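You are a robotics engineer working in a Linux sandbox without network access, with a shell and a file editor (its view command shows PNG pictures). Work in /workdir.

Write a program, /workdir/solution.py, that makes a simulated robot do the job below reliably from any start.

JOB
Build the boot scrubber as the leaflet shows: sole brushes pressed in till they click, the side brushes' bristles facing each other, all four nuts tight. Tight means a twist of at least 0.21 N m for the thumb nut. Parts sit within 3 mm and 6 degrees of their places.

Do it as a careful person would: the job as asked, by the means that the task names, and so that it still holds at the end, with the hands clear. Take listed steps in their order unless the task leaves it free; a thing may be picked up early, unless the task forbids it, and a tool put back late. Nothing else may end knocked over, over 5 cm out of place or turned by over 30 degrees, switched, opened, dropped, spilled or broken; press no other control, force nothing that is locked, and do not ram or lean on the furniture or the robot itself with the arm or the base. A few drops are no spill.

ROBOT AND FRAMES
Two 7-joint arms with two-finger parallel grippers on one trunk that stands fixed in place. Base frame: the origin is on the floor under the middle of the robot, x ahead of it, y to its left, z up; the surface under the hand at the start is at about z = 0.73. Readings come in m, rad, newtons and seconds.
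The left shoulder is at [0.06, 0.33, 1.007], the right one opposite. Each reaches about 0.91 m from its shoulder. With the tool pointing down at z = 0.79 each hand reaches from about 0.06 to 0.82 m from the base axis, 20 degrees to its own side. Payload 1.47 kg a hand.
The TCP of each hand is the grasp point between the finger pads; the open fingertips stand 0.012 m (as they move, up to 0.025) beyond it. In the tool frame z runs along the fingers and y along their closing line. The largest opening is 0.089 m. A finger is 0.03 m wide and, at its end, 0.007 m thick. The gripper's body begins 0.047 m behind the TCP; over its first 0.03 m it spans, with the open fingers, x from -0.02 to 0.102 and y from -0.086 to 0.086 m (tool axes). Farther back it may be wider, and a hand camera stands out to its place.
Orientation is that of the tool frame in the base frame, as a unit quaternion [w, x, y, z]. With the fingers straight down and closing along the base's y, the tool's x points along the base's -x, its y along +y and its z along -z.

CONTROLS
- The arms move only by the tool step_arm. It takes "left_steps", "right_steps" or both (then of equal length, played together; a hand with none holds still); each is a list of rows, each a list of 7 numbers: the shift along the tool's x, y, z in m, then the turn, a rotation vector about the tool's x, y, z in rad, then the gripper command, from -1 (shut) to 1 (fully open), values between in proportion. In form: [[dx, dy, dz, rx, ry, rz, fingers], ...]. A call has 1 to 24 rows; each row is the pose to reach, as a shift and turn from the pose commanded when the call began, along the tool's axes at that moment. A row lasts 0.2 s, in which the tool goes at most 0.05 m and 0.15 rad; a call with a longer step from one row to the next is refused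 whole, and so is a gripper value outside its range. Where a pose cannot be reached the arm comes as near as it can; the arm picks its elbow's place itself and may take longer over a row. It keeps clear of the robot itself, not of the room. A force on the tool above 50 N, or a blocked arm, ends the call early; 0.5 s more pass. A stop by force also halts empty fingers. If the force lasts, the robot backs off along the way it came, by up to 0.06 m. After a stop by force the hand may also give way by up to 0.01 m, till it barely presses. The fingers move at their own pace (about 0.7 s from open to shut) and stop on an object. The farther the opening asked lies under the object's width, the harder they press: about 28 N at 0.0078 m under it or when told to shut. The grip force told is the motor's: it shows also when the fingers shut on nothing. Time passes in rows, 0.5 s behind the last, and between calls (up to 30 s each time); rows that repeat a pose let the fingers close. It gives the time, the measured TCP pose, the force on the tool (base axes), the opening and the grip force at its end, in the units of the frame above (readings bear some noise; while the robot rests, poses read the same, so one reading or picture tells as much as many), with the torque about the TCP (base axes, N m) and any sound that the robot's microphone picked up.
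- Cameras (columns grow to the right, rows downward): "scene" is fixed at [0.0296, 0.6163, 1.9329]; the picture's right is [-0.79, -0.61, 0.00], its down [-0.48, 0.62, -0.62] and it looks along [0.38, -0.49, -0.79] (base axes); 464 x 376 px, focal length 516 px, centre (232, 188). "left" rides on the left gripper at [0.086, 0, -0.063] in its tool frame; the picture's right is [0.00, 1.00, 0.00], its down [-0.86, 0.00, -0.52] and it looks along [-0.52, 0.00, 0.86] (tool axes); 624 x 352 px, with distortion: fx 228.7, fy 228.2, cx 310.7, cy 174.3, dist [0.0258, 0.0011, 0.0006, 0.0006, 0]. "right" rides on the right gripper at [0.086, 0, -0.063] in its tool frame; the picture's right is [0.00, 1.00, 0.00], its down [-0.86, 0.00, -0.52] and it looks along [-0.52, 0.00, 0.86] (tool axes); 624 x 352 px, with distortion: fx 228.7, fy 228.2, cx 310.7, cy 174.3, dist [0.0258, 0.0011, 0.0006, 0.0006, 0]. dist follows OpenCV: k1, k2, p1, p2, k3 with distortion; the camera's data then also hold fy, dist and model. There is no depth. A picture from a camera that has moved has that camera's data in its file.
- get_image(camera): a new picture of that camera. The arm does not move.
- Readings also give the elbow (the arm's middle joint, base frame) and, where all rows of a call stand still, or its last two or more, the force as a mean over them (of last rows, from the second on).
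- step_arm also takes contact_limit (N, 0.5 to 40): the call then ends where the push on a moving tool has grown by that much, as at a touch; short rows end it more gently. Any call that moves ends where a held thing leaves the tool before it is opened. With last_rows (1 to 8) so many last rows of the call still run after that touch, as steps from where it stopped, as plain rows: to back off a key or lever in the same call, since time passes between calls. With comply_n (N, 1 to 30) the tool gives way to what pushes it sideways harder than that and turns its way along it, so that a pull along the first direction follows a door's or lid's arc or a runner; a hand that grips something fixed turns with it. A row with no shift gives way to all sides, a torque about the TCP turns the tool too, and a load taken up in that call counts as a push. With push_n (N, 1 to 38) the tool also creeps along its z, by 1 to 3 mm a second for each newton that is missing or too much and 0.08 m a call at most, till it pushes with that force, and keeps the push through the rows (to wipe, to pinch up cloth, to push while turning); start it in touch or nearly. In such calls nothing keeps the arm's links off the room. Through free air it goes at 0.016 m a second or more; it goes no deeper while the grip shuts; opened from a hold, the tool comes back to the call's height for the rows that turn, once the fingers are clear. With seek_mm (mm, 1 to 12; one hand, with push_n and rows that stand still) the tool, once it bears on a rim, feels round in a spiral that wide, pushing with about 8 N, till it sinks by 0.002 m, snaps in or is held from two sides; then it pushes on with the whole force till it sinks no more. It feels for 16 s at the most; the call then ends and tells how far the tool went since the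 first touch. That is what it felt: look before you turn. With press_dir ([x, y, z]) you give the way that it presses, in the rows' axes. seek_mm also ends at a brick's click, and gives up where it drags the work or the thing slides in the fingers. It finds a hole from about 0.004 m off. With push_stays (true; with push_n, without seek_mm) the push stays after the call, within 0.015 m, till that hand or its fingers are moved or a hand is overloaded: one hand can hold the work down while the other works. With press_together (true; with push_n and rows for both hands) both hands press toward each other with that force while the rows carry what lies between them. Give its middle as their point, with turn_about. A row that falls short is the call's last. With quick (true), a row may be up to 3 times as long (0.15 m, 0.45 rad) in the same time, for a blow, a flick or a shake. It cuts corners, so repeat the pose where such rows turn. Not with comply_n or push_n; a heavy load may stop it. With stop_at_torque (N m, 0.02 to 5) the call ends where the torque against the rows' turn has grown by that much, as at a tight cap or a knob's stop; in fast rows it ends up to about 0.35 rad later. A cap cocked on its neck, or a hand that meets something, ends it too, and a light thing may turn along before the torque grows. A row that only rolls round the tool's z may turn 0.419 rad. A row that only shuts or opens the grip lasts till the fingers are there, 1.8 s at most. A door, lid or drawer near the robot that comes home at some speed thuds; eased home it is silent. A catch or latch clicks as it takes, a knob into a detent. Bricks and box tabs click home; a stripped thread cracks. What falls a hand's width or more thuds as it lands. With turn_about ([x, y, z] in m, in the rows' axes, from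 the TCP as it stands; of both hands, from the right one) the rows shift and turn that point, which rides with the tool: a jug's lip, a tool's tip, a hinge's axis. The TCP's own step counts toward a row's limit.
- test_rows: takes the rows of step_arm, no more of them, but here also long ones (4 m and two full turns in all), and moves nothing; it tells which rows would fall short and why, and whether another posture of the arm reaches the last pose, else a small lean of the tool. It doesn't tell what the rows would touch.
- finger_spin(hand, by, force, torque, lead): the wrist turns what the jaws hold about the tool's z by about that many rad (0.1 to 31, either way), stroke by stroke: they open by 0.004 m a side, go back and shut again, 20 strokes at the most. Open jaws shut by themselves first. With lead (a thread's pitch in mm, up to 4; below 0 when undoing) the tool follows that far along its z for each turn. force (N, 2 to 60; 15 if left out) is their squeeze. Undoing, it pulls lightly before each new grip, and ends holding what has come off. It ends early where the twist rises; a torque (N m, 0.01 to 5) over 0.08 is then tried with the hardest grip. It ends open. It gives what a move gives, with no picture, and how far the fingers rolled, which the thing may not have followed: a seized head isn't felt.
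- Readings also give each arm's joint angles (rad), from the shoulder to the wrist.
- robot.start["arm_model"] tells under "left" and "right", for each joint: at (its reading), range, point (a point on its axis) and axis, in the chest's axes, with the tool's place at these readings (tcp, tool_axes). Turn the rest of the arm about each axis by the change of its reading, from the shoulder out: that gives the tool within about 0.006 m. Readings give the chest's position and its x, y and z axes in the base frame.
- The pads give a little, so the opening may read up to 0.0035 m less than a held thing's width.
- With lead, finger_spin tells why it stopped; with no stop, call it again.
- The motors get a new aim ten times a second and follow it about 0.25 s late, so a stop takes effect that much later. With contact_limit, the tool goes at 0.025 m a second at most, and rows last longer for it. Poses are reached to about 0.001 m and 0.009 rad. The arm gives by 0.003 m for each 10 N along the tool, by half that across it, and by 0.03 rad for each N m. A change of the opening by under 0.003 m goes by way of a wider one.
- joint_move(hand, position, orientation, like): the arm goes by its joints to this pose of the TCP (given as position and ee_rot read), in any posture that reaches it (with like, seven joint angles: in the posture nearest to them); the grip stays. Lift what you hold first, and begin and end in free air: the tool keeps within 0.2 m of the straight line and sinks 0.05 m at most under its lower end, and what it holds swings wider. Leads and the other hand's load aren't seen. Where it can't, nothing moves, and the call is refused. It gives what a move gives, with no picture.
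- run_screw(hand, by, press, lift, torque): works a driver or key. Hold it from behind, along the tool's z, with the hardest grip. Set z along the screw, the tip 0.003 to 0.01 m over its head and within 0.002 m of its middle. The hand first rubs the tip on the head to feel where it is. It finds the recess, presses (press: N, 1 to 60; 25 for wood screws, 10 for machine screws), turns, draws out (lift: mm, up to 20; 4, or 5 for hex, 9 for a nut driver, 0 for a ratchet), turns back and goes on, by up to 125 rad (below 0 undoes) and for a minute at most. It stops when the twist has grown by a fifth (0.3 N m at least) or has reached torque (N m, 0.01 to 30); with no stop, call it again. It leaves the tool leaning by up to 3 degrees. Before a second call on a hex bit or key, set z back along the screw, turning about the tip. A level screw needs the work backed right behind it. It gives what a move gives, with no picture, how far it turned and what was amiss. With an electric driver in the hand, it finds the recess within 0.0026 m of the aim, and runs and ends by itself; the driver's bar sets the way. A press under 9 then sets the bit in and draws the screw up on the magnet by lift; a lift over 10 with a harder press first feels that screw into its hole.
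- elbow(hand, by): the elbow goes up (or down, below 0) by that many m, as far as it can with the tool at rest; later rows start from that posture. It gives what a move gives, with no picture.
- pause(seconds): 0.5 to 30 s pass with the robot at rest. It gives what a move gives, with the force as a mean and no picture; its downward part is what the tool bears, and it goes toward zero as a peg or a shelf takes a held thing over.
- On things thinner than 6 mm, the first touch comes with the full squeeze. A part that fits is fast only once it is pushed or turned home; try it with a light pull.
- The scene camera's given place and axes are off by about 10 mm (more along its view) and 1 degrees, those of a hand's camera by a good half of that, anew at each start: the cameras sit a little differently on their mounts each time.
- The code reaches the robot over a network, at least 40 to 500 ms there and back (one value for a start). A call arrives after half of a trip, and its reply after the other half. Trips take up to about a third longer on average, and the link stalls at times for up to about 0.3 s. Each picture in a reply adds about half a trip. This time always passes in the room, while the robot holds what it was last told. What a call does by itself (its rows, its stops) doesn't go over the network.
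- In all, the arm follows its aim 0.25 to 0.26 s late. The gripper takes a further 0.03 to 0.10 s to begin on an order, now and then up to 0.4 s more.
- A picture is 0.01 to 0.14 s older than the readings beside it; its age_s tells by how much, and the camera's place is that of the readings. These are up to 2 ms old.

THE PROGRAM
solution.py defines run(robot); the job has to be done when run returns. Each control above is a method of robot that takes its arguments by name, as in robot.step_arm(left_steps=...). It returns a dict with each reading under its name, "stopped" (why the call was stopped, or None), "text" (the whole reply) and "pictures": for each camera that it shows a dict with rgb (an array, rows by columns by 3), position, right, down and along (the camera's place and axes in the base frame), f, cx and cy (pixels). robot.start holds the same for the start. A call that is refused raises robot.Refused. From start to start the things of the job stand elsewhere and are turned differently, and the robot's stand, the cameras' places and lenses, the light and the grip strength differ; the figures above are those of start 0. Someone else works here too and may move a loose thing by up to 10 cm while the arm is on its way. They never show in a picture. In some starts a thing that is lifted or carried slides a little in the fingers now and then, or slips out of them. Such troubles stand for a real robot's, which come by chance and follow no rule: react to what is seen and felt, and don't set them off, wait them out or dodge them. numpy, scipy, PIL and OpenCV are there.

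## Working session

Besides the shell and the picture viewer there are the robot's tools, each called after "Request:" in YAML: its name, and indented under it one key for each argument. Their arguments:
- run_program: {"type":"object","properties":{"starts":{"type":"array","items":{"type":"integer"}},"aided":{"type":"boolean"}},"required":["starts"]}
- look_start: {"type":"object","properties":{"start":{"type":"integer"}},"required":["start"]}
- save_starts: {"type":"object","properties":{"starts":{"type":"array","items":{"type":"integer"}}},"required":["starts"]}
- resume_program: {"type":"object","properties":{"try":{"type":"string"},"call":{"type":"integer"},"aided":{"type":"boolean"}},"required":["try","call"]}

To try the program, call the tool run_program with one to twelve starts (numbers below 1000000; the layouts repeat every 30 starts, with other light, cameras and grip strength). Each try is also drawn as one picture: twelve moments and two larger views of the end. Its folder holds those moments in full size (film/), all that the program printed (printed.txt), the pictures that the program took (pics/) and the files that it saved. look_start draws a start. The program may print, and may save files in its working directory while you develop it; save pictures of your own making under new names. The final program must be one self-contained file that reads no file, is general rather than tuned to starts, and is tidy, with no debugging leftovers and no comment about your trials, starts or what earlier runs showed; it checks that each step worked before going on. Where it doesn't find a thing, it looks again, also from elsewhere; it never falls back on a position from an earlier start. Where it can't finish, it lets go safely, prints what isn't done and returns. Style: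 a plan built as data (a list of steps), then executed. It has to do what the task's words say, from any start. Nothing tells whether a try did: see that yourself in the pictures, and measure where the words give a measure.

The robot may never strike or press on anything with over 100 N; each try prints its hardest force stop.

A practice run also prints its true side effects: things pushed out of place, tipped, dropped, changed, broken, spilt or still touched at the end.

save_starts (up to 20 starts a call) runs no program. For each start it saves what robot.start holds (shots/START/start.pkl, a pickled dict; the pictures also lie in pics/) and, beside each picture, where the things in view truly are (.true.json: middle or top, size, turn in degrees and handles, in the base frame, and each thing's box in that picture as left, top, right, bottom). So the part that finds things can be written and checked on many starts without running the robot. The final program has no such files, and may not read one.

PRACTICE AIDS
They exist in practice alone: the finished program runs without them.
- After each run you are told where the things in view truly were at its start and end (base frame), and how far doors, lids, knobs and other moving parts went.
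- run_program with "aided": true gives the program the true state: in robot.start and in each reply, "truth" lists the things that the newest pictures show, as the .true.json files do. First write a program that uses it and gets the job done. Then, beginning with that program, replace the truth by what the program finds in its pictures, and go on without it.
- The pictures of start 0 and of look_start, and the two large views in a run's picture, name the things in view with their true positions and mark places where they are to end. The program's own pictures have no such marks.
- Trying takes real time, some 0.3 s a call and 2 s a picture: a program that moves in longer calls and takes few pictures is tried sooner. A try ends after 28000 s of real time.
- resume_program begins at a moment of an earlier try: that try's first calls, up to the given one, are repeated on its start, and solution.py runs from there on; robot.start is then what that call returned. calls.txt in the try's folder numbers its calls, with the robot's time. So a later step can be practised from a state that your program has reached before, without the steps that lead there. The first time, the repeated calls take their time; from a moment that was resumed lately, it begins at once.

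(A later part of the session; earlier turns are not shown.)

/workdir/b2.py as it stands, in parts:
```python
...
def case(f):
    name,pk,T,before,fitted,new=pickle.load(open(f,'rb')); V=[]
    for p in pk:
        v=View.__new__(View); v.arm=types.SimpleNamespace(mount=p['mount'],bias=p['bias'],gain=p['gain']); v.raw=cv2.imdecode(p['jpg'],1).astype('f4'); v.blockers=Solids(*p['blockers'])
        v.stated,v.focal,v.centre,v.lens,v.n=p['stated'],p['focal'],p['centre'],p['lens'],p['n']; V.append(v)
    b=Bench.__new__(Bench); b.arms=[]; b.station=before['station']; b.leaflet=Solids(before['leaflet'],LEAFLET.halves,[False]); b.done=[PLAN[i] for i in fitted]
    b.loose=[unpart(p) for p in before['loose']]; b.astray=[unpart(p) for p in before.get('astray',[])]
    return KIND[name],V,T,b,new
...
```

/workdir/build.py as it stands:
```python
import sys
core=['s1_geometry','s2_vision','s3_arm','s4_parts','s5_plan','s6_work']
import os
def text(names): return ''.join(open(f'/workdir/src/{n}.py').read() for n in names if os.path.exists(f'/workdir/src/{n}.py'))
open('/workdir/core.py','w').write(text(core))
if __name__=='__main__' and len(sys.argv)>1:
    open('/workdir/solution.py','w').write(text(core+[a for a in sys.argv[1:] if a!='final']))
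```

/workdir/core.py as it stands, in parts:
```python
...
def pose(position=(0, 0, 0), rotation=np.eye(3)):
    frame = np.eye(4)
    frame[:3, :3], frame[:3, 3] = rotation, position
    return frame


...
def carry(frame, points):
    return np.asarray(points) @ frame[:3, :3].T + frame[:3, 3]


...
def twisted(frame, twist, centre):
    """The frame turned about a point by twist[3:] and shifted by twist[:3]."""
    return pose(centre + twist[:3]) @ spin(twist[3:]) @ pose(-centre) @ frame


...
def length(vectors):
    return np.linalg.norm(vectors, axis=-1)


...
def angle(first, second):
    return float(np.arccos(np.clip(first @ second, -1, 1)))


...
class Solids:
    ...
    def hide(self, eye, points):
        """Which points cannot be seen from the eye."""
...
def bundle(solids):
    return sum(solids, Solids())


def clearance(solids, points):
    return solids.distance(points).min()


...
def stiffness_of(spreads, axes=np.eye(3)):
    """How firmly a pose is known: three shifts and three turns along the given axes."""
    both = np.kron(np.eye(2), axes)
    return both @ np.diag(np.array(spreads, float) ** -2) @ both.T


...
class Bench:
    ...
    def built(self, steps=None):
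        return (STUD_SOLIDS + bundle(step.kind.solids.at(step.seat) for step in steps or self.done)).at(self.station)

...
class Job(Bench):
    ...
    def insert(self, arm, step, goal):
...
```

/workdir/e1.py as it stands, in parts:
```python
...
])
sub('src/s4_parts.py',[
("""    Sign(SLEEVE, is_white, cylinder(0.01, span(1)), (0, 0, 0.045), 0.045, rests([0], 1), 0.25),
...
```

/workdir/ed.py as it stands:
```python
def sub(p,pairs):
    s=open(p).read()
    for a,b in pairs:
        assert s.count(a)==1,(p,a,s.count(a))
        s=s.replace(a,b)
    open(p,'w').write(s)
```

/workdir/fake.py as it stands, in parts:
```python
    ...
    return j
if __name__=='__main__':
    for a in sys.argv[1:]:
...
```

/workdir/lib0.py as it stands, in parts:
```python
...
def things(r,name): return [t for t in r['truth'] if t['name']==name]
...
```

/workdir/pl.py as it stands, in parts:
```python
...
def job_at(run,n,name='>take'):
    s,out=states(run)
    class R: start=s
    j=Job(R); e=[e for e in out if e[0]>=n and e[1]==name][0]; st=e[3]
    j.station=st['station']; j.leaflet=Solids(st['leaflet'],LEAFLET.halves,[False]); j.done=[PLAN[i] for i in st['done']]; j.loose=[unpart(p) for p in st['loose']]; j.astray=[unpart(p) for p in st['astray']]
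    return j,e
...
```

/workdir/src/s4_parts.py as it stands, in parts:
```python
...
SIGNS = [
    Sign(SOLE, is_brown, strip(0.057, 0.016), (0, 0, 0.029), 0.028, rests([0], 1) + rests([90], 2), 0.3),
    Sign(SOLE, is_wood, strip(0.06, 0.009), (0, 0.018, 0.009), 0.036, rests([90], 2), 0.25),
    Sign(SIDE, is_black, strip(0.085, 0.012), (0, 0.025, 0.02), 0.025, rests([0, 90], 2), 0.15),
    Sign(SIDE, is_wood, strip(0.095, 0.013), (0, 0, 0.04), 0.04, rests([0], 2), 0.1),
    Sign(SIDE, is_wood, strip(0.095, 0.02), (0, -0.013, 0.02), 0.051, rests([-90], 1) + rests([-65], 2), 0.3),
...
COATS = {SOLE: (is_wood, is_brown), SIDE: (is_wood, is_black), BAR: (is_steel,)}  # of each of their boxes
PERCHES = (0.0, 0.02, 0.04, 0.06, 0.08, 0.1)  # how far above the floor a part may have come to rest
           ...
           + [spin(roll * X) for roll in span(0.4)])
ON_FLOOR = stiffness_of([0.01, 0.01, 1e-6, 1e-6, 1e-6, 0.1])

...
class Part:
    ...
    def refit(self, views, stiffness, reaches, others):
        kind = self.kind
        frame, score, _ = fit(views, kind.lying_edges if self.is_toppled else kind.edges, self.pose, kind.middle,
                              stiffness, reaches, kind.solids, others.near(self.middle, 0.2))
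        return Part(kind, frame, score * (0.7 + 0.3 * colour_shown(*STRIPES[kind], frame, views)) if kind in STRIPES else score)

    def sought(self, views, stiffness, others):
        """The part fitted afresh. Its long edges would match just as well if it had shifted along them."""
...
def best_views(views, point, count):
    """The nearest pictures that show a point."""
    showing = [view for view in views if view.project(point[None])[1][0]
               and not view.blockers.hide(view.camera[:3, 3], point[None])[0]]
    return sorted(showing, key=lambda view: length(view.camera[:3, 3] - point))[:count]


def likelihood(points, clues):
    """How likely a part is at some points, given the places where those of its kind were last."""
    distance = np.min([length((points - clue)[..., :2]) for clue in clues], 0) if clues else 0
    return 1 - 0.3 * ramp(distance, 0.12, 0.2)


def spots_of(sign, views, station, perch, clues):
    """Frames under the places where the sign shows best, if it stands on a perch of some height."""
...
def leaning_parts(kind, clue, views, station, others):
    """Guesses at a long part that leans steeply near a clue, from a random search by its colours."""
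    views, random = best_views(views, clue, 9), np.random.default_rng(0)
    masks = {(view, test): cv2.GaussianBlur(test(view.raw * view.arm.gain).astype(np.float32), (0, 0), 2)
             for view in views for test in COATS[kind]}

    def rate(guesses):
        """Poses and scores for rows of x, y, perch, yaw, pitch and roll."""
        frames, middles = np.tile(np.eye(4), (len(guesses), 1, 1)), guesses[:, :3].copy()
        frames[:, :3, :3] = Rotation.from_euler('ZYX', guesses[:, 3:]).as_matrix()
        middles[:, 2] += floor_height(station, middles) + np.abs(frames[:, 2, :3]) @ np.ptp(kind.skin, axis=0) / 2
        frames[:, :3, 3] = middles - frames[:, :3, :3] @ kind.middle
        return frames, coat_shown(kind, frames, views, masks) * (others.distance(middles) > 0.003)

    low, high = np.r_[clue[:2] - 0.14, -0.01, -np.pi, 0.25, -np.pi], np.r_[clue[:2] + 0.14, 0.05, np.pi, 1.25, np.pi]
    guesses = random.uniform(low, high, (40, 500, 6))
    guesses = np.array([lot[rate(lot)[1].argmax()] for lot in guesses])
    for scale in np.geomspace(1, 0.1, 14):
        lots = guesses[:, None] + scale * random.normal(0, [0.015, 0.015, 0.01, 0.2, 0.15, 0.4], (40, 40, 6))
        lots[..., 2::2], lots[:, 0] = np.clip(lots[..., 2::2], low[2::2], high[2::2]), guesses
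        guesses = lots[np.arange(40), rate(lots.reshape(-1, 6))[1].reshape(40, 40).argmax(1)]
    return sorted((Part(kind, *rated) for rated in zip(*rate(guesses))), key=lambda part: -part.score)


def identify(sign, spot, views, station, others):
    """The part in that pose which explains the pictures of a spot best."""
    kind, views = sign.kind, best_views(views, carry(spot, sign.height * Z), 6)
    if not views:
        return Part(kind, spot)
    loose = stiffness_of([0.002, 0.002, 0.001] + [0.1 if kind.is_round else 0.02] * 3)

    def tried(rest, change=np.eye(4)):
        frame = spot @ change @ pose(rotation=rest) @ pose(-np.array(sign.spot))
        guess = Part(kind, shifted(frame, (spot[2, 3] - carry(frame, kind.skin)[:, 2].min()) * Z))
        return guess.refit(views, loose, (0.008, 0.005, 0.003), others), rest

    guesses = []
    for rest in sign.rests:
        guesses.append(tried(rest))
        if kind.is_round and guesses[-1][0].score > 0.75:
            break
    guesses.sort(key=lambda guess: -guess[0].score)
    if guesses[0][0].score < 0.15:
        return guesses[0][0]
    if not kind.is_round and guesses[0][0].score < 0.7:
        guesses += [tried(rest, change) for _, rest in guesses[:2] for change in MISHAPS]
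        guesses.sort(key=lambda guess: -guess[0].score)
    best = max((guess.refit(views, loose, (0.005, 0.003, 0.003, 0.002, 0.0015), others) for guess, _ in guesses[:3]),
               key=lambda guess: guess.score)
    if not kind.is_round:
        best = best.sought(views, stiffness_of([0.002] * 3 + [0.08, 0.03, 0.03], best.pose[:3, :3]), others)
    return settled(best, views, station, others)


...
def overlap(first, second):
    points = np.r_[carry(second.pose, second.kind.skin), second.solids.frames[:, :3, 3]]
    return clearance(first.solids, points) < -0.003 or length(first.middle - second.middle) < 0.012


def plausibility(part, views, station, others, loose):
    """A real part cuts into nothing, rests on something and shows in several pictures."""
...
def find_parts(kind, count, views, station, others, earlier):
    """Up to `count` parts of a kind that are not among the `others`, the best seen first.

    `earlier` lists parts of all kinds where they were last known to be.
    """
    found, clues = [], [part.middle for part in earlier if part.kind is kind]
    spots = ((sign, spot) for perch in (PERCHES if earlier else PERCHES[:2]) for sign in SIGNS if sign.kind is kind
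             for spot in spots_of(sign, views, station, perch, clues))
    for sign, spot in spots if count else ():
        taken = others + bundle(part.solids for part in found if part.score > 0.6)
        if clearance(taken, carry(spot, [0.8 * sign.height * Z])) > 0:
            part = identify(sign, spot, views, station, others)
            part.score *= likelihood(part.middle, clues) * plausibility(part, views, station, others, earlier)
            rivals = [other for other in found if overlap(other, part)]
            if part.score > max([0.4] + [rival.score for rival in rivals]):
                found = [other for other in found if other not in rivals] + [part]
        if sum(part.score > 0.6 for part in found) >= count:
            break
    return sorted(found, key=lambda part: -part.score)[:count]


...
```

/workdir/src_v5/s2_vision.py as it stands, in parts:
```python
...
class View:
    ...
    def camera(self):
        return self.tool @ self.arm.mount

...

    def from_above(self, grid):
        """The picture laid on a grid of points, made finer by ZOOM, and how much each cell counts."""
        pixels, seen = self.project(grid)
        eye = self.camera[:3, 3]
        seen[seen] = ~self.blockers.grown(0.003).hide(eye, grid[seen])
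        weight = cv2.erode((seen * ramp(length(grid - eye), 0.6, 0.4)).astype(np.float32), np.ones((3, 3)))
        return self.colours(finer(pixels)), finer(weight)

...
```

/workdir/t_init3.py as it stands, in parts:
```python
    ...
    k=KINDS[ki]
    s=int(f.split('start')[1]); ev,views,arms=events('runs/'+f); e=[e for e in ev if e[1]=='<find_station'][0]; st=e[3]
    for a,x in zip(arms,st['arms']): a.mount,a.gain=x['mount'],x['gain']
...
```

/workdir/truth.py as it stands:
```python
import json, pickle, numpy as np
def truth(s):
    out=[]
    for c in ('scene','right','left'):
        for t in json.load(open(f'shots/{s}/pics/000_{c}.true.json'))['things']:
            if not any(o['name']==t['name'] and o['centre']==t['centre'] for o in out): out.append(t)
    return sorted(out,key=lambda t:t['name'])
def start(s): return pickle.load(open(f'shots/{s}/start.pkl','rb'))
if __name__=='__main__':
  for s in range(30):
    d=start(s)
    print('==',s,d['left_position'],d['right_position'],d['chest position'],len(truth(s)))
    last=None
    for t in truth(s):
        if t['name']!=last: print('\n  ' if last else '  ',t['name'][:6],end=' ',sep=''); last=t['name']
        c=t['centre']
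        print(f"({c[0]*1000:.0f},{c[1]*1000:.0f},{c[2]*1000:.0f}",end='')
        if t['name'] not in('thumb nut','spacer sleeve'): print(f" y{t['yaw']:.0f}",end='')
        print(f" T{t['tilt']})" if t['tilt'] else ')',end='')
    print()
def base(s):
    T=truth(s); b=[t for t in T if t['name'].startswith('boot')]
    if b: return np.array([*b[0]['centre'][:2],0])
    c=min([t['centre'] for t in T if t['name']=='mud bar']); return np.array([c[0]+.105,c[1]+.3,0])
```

```bash
cd /workdir; export OMP_NUM_THREADS=1 OPENBLAS_NUM_THREADS=1; python - <<'E'
from ed import sub
sub('src/s4_parts.py',[
("""def identify(sign,""",'''def shaken(part, views, others):
    """The best fit that random jumps from a rough guess lead to."""
    views, random, best = best_views(views, part.middle, 6), np.random.default_rng(0), Part(part.kind, part.pose)
    for jump in range(60 if views else 0):
        frame = twisted(best.pose, min(jump, 1) * random.normal(0, [0.008] * 3 + [0.13] * 3), best.middle)
        trial = Part(part.kind, frame).refit(views, ANYHOW, (0.008, 0.005, 0.005, 0.003, 0.002), others)
        best = max(best, trial, key=lambda each: each.score)
        if best.score > 0.65:
            break
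    return best.sought(views, ANYHOW, others) if views else best


def identify(sign,'''),
("ON_FLOOR = ","ANYHOW = stiffness_of([0.002] * 3 + [0.05] * 3)\nON_FLOOR = ")])
E
cat > t.py <<'E'
from b2 import *
from crops import crops
ims=[]
for f in sys.argv[1:]:
    kind,V,T,b,new=case(f'cases/{f}.pkl'); t=max(new,key=lambda t:t['foot_top_z'][1]-t['foot_top_z'][0]); c=np.array(t['centre']); print(f,t['centre'],t['yaw'],t['tilt'])
    O=b.built()+b.leaflet; items=[]; t0=time.time()
    G=leaning_parts(kind,c+[.04,-.05,0],V,b.station,O); tried=[]
    for g in G:
        if len(tried)>2 or any(length(g.middle-o.middle)<.03 and angle(g.pose[:3,1],o.pose[:3,1])<.7 for o in tried): continue
        tried.append(g); p=shaken(g,V,O)
        print('  %.2f'%g.score,((g.middle-c)*1e3).round(),'->',((p.middle-c)*1e3).round(),p.pose[:3,0].round(2),'t%.0f s%.2f pl%.2f'%(np.degrees(p.tilt),p.score,plausibility(p,V,b.station,O,b.loose)),'%.0fs'%(time.time()-t0)); items.append(p)
        if p.score>.6 and length(p.middle-c)<.01: break
E
python t.py 019_104_561_sid 015_65_622_sol 015_74_310_sid 015_77_303_sid 015_77_439_sid > /tmp/o1 & sleep 2; python t.py 015_77_496_sid 015_77_496_sol 015_84_529_mud 019_139_401_sid 019_146_576_sid; wait; cat /tmp/o1
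```

```text
015_77_496_sid [0.457, 0.037, 0.809] -180.0 89
  0.23 [-54. -29.  83.] -> [-36.  -2. 108.] [-0.26  0.08 -0.96] t93 s0.21 pl0.80 8s
  0.23 [-48.   4.  89.] -> [-14.  17.  88.] [ 0.35 -0.3  -0.89] t118 s0.12 pl0.80 13s
  0.23 [ -16. -185.   68.] -> [ -41. -175.   66.] [ 0.47 -0.7  -0.55] t123 s0.28 pl0.64 14s
015_77_496_sol [0.539, 0.062, 0.828] 4.0 22
  0.47 [-4.  6. -6.] -> [-1. -0. -2.] [ 0.94  0.06 -0.33] t21 s0.43 pl1.00 7s
  0.43 [-18. -14. -13.] -> [-44. -22. -16.] [ 0.92 -0.06 -0.38] t70 s0.56 pl0.80 13s
  0.38 [-28. -12. -13.] -> [ 9.  9. 15.] [ 0.94  0.06 -0.33] t25 s0.42 pl1.00 18s
015_84_529_mud [0.539, -0.014, 0.807] -14.0 30
  0.99 [153.  92. -39.] -> [144. 101. -72.] [ 0. -1.  0.] t110 s0.50 pl0.00 4s
  0.99 [151.  38. -39.] -> [167.  40. -67.] [-0.04 -1.    0.03] t87 s0.72 pl0.00 7s
  0.99 [152.  93. -42.] -> [170. 115. -70.] [-0.06 -0.99  0.12] t92 s0.61 pl0.00 10s
019_139_401_sid [0.515, -0.214, 0.794] 14.0 20
  0.46 [-3.  2.  2.] -> [-0. -0.  0.] [ 0.25 -0.91 -0.33] t20 s0.87 pl1.00 3s
019_146_576_sid [0.54, -0.181, 0.788] 52.0 28
  0.47 [ 2. -0. -3.] -> [-1. -0. -1.] [ 0.7  -0.68 -0.2 ] t28 s0.88 pl1.00 3s
019_104_561_sid [0.488, -0.138, 0.838] -97.0 47
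  0.42 [ 9.  3. 14.] -> [ 10.   3. -10.] [-0.71 -0.09 -0.69] t62 s0.31 pl0.80 11s
  0.36 [ 2. -1. -4.] -> [ 0. -0. -0.] [-0.72 -0.07 -0.69] t47 s0.78 pl1.00 12s
015_65_622_sol [0.502, -0.093, 0.798] 120.0 29
  0.42 [-8.  0. -5.] -> [-0.  0. -5.] [ 0.45 -0.79 -0.42] t29 s0.59 pl0.80 6s
  0.35 [-24.  27.  19.] -> [-1.  2. -3.] [ 0.45 -0.78 -0.44] t29 s0.58 pl0.80 11s
  0.33 [-4.  3. -6.] -> [3. 0. 5.] [ 0.43 -0.77 -0.48] t87 s0.43 pl1.00 16s
015_74_310_sid [0.407, -0.047, 0.804] -180.0 78
  0.32 [-1. -0.  0.] -> [-1. -1.  0.] [ 0.75 -0.6  -0.27] t103 s0.71 pl1.00 2s
015_77_303_sid [0.449, 0.056, 0.811] -164.0 76
  0.34 [-1. -1. -4.] -> [-1. -1.  1.] [ 0.88 -0.32 -0.36] t104 s0.72 pl1.00 2s
015_77_439_sid [0.453, 0.046, 0.81] -180.0 87
  0.35 [-3. -1. -4.] -> [-0. -1.  0.] [ 0.91 -0.14 -0.38] t94 s0.85 pl1.00 2s
```

```bash
cd /workdir; export OMP_NUM_THREADS=1 OPENBLAS_NUM_THREADS=1; python - <<'E'
from ed import sub
sub('src/s2_vision.py',[
("""    def from_above(self, grid):""",'''    def mask(self, test, known):
        """Where the picture passes a colour test; that counts for little on the robot and on known things."""
        rays = np.dstack([(np.mgrid[4:self.raw.shape[1]:8, 4:self.raw.shape[0]:8].T - self.centre) / self.focal])
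        ends = carry(self.camera, 0.6 * np.insert(rays.reshape(-1, 2), 2, 1, axis=1))
        is_known = (self.blockers + known).hide(self.camera[:3, 3], ends).reshape(rays.shape[:2])
        limit = cv2.resize(np.where(is_known, 0.4, 1.0), self.raw.shape[1::-1])
        return cv2.GaussianBlur(np.minimum(test(self.raw * self.arm.gain), limit).astype(np.float32), (0, 0), 2)

    def from_above(self, grid):'''.replace("np.dstack([(np.mgrid[4:self.raw.shape[1]:8, 4:self.raw.shape[0]:8].T - self.centre) / self.focal])","(np.mgrid[4:self.raw.shape[1]:8, 4:self.raw.shape[0]:8].T - self.centre) / self.focal"))])
sub('src/s4_parts.py',[
("""    masks = {(view, test): cv2.GaussianBlur(test(view.raw * view.arm.gain).astype(np.float32), (0, 0), 2)
             for view in views for test in COATS[kind]}
""","""    masks = {(view, test): view.mask(test, others) for view in views for test in COATS[kind]}
"""),
("""    return sorted((Part(kind, *rated) for rated in zip(*rate(guesses))), key=lambda part: -part.score)
""","""    parts = []
    for part in sorted((Part(kind, *rated) for rated in zip(*rate(guesses))), key=lambda part: -part.score):
        if all(length(part.middle - other.middle) > 0.03 or angle(part.pose[:3, 1], other.pose[:3, 1]) > 0.7 for other in parts):
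            parts.append(part)
    return parts[:3]
"""),
("""    spots = ((sign, spot) for perch in (PERCHES if earlier else PERCHES[:2]) for sign in SIGNS if sign.kind is kind
             for spot in spots_of(sign, views, station, perch, clues))
    for sign, spot in spots if count else ():
        taken = others + bundle(part.solids for part in found if part.score > 0.6)
        if clearance(taken, carry(spot, [0.8 * sign.height * Z])) > 0:
            part = identify(sign, spot, views, station, others)
            part.score *= likelihood(part.middle, clues) * plausibility(part, views, station, others, earlier)
            rivals = [other for other in found if overlap(other, part)]
            if part.score > max([0.4] + [rival.score for rival in rivals]):
                found = [other for other in found if other not in rivals] + [part]
""","""
    def taken():
        return others + bundle(part.solids for part in found if part.score > 0.6)

    def candidates():
        for perch, sign in itertools.product(PERCHES if earlier else PERCHES[:2], SIGNS):
            for spot in spots_of(sign, views, station, perch, clues) if sign.kind is kind else ():
                if clearance(taken(), carry(spot, [0.8 * sign.height * Z])) > 0:
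                    yield identify(sign, spot, views, station, others)
        for clue in clues[::-1] if kind in COATS else ():
            for guess in leaning_parts(kind, clue, views, station, taken()):
                yield shaken(guess, views, others)

    for part in candidates() if count else ():
        part.score *= likelihood(part.middle, clues) * plausibility(part, views, station, others, earlier)
        rivals = [other for other in found if overlap(other, part)]
        if part.score > max([0.4] + [rival.score for rival in rivals]):
            found = [other for other in found if other not in rivals] + [part]
""")])
E
python build.py; python b2.py 019_104_561_sid 019_104_475_sid 015_65_622_sol 015_77_496_sid > /tmp/o1 2>&1 & sleep 2; timeout 550 python b2.py 015_77_496_sol 015_84_529_mud 015_84_649_mud; wait; cat /tmp/o1
```

```text
015_77_496_sol 62s ok t22/21 e1.2 s0.42
015_84_529_mud 49s mud  [ 24  -9 807] y-14 t30: MISS | GHOST mud  [155  85 795] s0.42
015_84_649_mud 7s ok t71/111 e2.1 s0.79
015_65_622_sol 80s ok t29/29 e3.9 s0.47
015_77_496_sid 110s side [-58  42 809] y-180 t89: MISS
019_104_475_sid 31s ok t52/52 e0.5 s0.80 t7/6 e0.4 s0.67
019_104_561_sid 94s ok t47/47 e0.6 s0.83
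```

```bash
cd /workdir; export OMP_NUM_THREADS=1 OPENBLAS_NUM_THREADS=1; cat > fake2.py <<'E'
"""fake run on the perceived initial states"""
from fake import *
import fake,glob,pl
def layout(run):
    j,e=pl.job_at(run,0,'<find_station'); return j.station,j.loose,j.leaflet
if __name__=='__main__':
    runs={}
    for f in sorted(glob.glob('runs/0[12]*/rec.pkl')):
        if int(f[5:8])>=13: r=f[5:-8].replace('start',''); runs[int(r[4:])%30]=r
    if sys.argv[1]=='0': print('missing',sorted(set(range(30))-set(runs)))
    for n,r in sorted(runs.items())[int(sys.argv[1])::2]:
        fake.layout=lambda n,seed:layout(r)
        print(trial(n,0).summary.replace('0.','.'),flush=True)
E
python fake2.py 0 > /tmp/o1 2>&1 & sleep 3; python fake2.py 1; wait; cat /tmp/o1
```

```text
2/0 soL.6 soL.7 soL1.8 muR.2 muR.2 slL.5 slL.5 slR.5 slR1.1 siR.2 siR.2 thR.1 thR.3 thR.0 thR1.3 {'elbow-.8'} sw50 el9 22s
missing [1, 6, 7, 9, 12, 18, 21, 25, 28, 29]
0/0 soL.6 soL.6 soL.1 muR.2 muR.6 slL.5 slL.5 slR.5 slL.5 siR.2 siR1.5>siR.5 thL.0 thL.0 thR.0 thR.0  sw53 el14 18s
3/0 soL.6 soL.6 soL.1 muR.2 muR1.0 slL.5 slL.5 slL.9 slL.5 siR.5 siR.9 thL.0 thL.0 thR.1 thL.7>thL.0  sw52 el12 15s
5/0 soL.6 soL.6 soL.4 muR.2 muR.2 slL.6 slL.5 slR.5 slL.5 siR.2 siR.2 thR.0 thR.3 thR.3 thL1.0>thL.0 {'elbow-.4'} sw53 el13 15s
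10/0 soL.6 soL.6 soR.2 muR.2 muR.2 slL.5 slL.5 slL1.2 slL1.2 siR.2 siR.2 thR.3 thR.2 thL.8 thL2.7>HIGH thL.0  sw51 el12 33s
Traceback (most recent call last):
  File "/workdir/fake2.py", line 13, in <module>
    print(trial(n,0).summary.replace('0.','.'),flush=True)
          ~~~~~^^^^^
  File "/workdir/fake.py", line 71, in trial
    j.station,j.loose,j.leaflet=layout(n,seed)
                                ~~~~~~^^^^^^^^
  File "/workdir/fake2.py", line 12, in <lambda>
    fake.layout=lambda n,seed:layout(r)
                              ~~~~~~^^^
  File "/workdir/fake2.py", line 5, in layout
    j,e=pl.job_at(run,0,'<find_station'); return j.station,j.loose,j.leaflet
        ~~~~~~~~~^^^^^^^^^^^^^^^^^^^^^^^
  File "/workdir/pl.py", line 18, in job_at
    j.station=st['station']; j.leaflet=Solids(st['leaflet'],LEAFLET.halves,[False]); j.done=[PLAN[i] for i in st['done']]; j.loose=[unpart(p) for p in st['loose']]; j.astray=[unpart(p) for p in st['astray']]
                                                                                                                                                                                                  ~~^^^^^^^^^^
KeyError: 'astray'Traceback (most recent call last):
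  File "/workdir/fake2.py", line 13, in <module>
    print(trial(n,0).summary.replace('0.','.'),flush=True)
          ~~~~~^^^^^
  File "/workdir/fake.py", line 71, in trial
    j.station,j.loose,j.leaflet=layout(n,seed)
                                ~~~~~~^^^^^^^^
  File "/workdir/fake2.py", line 12, in <lambda>
    fake.layout=lambda n,seed:layout(r)
                              ~~~~~~^^^
  File "/workdir/fake2.py", line 5, in layout
    j,e=pl.job_at(run,0,'<find_station'); return j.station,j.loose,j.leaflet
        ~~~~~~~~~^^^^^^^^^^^^^^^^^^^^^^^
  File "/workdir/pl.py", line 18, in job_at
    j.station=st['station']; j.leaflet=Solids(st['leaflet'],LEAFLET.halves,[False]); j.done=[PLAN[i] for i in st['done']]; j.loose=[unpart(p) for p in st['loose']]; j.astray=[unpart(p) for p in st['astray']]
                                                                                                                                                                                                  ~~^^^^^^^^^^
KeyError: 'astray'
```

```bash
cd /workdir; ls; wc src/*; cat build.py
```

```text
b2.py
b3.py
b4.py
ba0.py
bench.py
build.py
cal0.pkl
cal0.py
cases
cases.py
cl.py
col0.py
core.py
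crops.py
dump.py
e.py
e1.py
e2.py
e3.py
e4.py
ed.py
fake.py
fake2.py
geo.py
hd.py
ins.py
lag.py
lib0.py
lib1.py
lk.py
looks
mk_hand.py
mkcases.py
mklooks.py
mont.py
ni.py
ni1.py
ni2.py
off.py
pic.py
pics
pl.py
pv.py
rep.py
runs
sb.py
shots
show.py
slips.py
solution.py
src
src_v1
src_v2
src_v3
src_v4
src_v5
stalls.py
start0
states
t.py
t1.py
t10.py
t11.py
t12.py
t13.py
t14.py
t5.py
t6.py
t7.py
t8.py
t9.py
t_bar.py
t_bar2.py
t_bs.py
t_bt.py
t_cal.py
t_cal2.py
t_cover.py
t_grip.py
t_hand.py
t_init.py
t_init2.py
t_init3.py
t_leaf.py
t_leaf2.py
t_leaf3.py
t_off.py
t_parts.py
t_pl.py
t_plan.py
t_reg.py
t_reg2.py
t_reg3.py
t_reg4.py
t_relay.py
t_roll.py
t_route.py
t_seat.py
t_side.py
t_take.py
t_top.py
t_top2.py
t_z.py
tr.py
truth.py
v
    26    215   1463 src/dev_collect.py
    29    150   1341 src/dev_drill.py
    48    303   2512 src/dev_exp.py
     4     12    130 src/dev_nospin.py
     7     37    276 src/dev_onespin.py
    64    370   3338 src/dev_rec.py
     1      6     43 src/dev_short.py
    47    364   2670 src/dev_topple.py
   392   2054  16461 src/s1_geometry.py
   277   1721  14432 src/s2_vision.py
   229   1227  10959 src/s3_arm.py
   363   2315  18288 src/s4_parts.py
   357   2489  19569 src/s5_plan.py
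   599   3368  30216 src/s6_work.py
  2443  14631 121698 total
import sys
core=['s1_geometry','s2_vision','s3_arm','s4_parts','s5_plan','s6_work']
import os
def text(names): return ''.join(open(f'/workdir/src/{n}.py').read() for n in names if os.path.exists(f'/workdir/src/{n}.py'))
open('/workdir/core.py','w').write(text(core))
if __name__=='__main__' and len(sys.argv)>1:
    open('/workdir/solution.py','w').write(text(core+[a for a in sys.argv[1:] if a!='final']))
```

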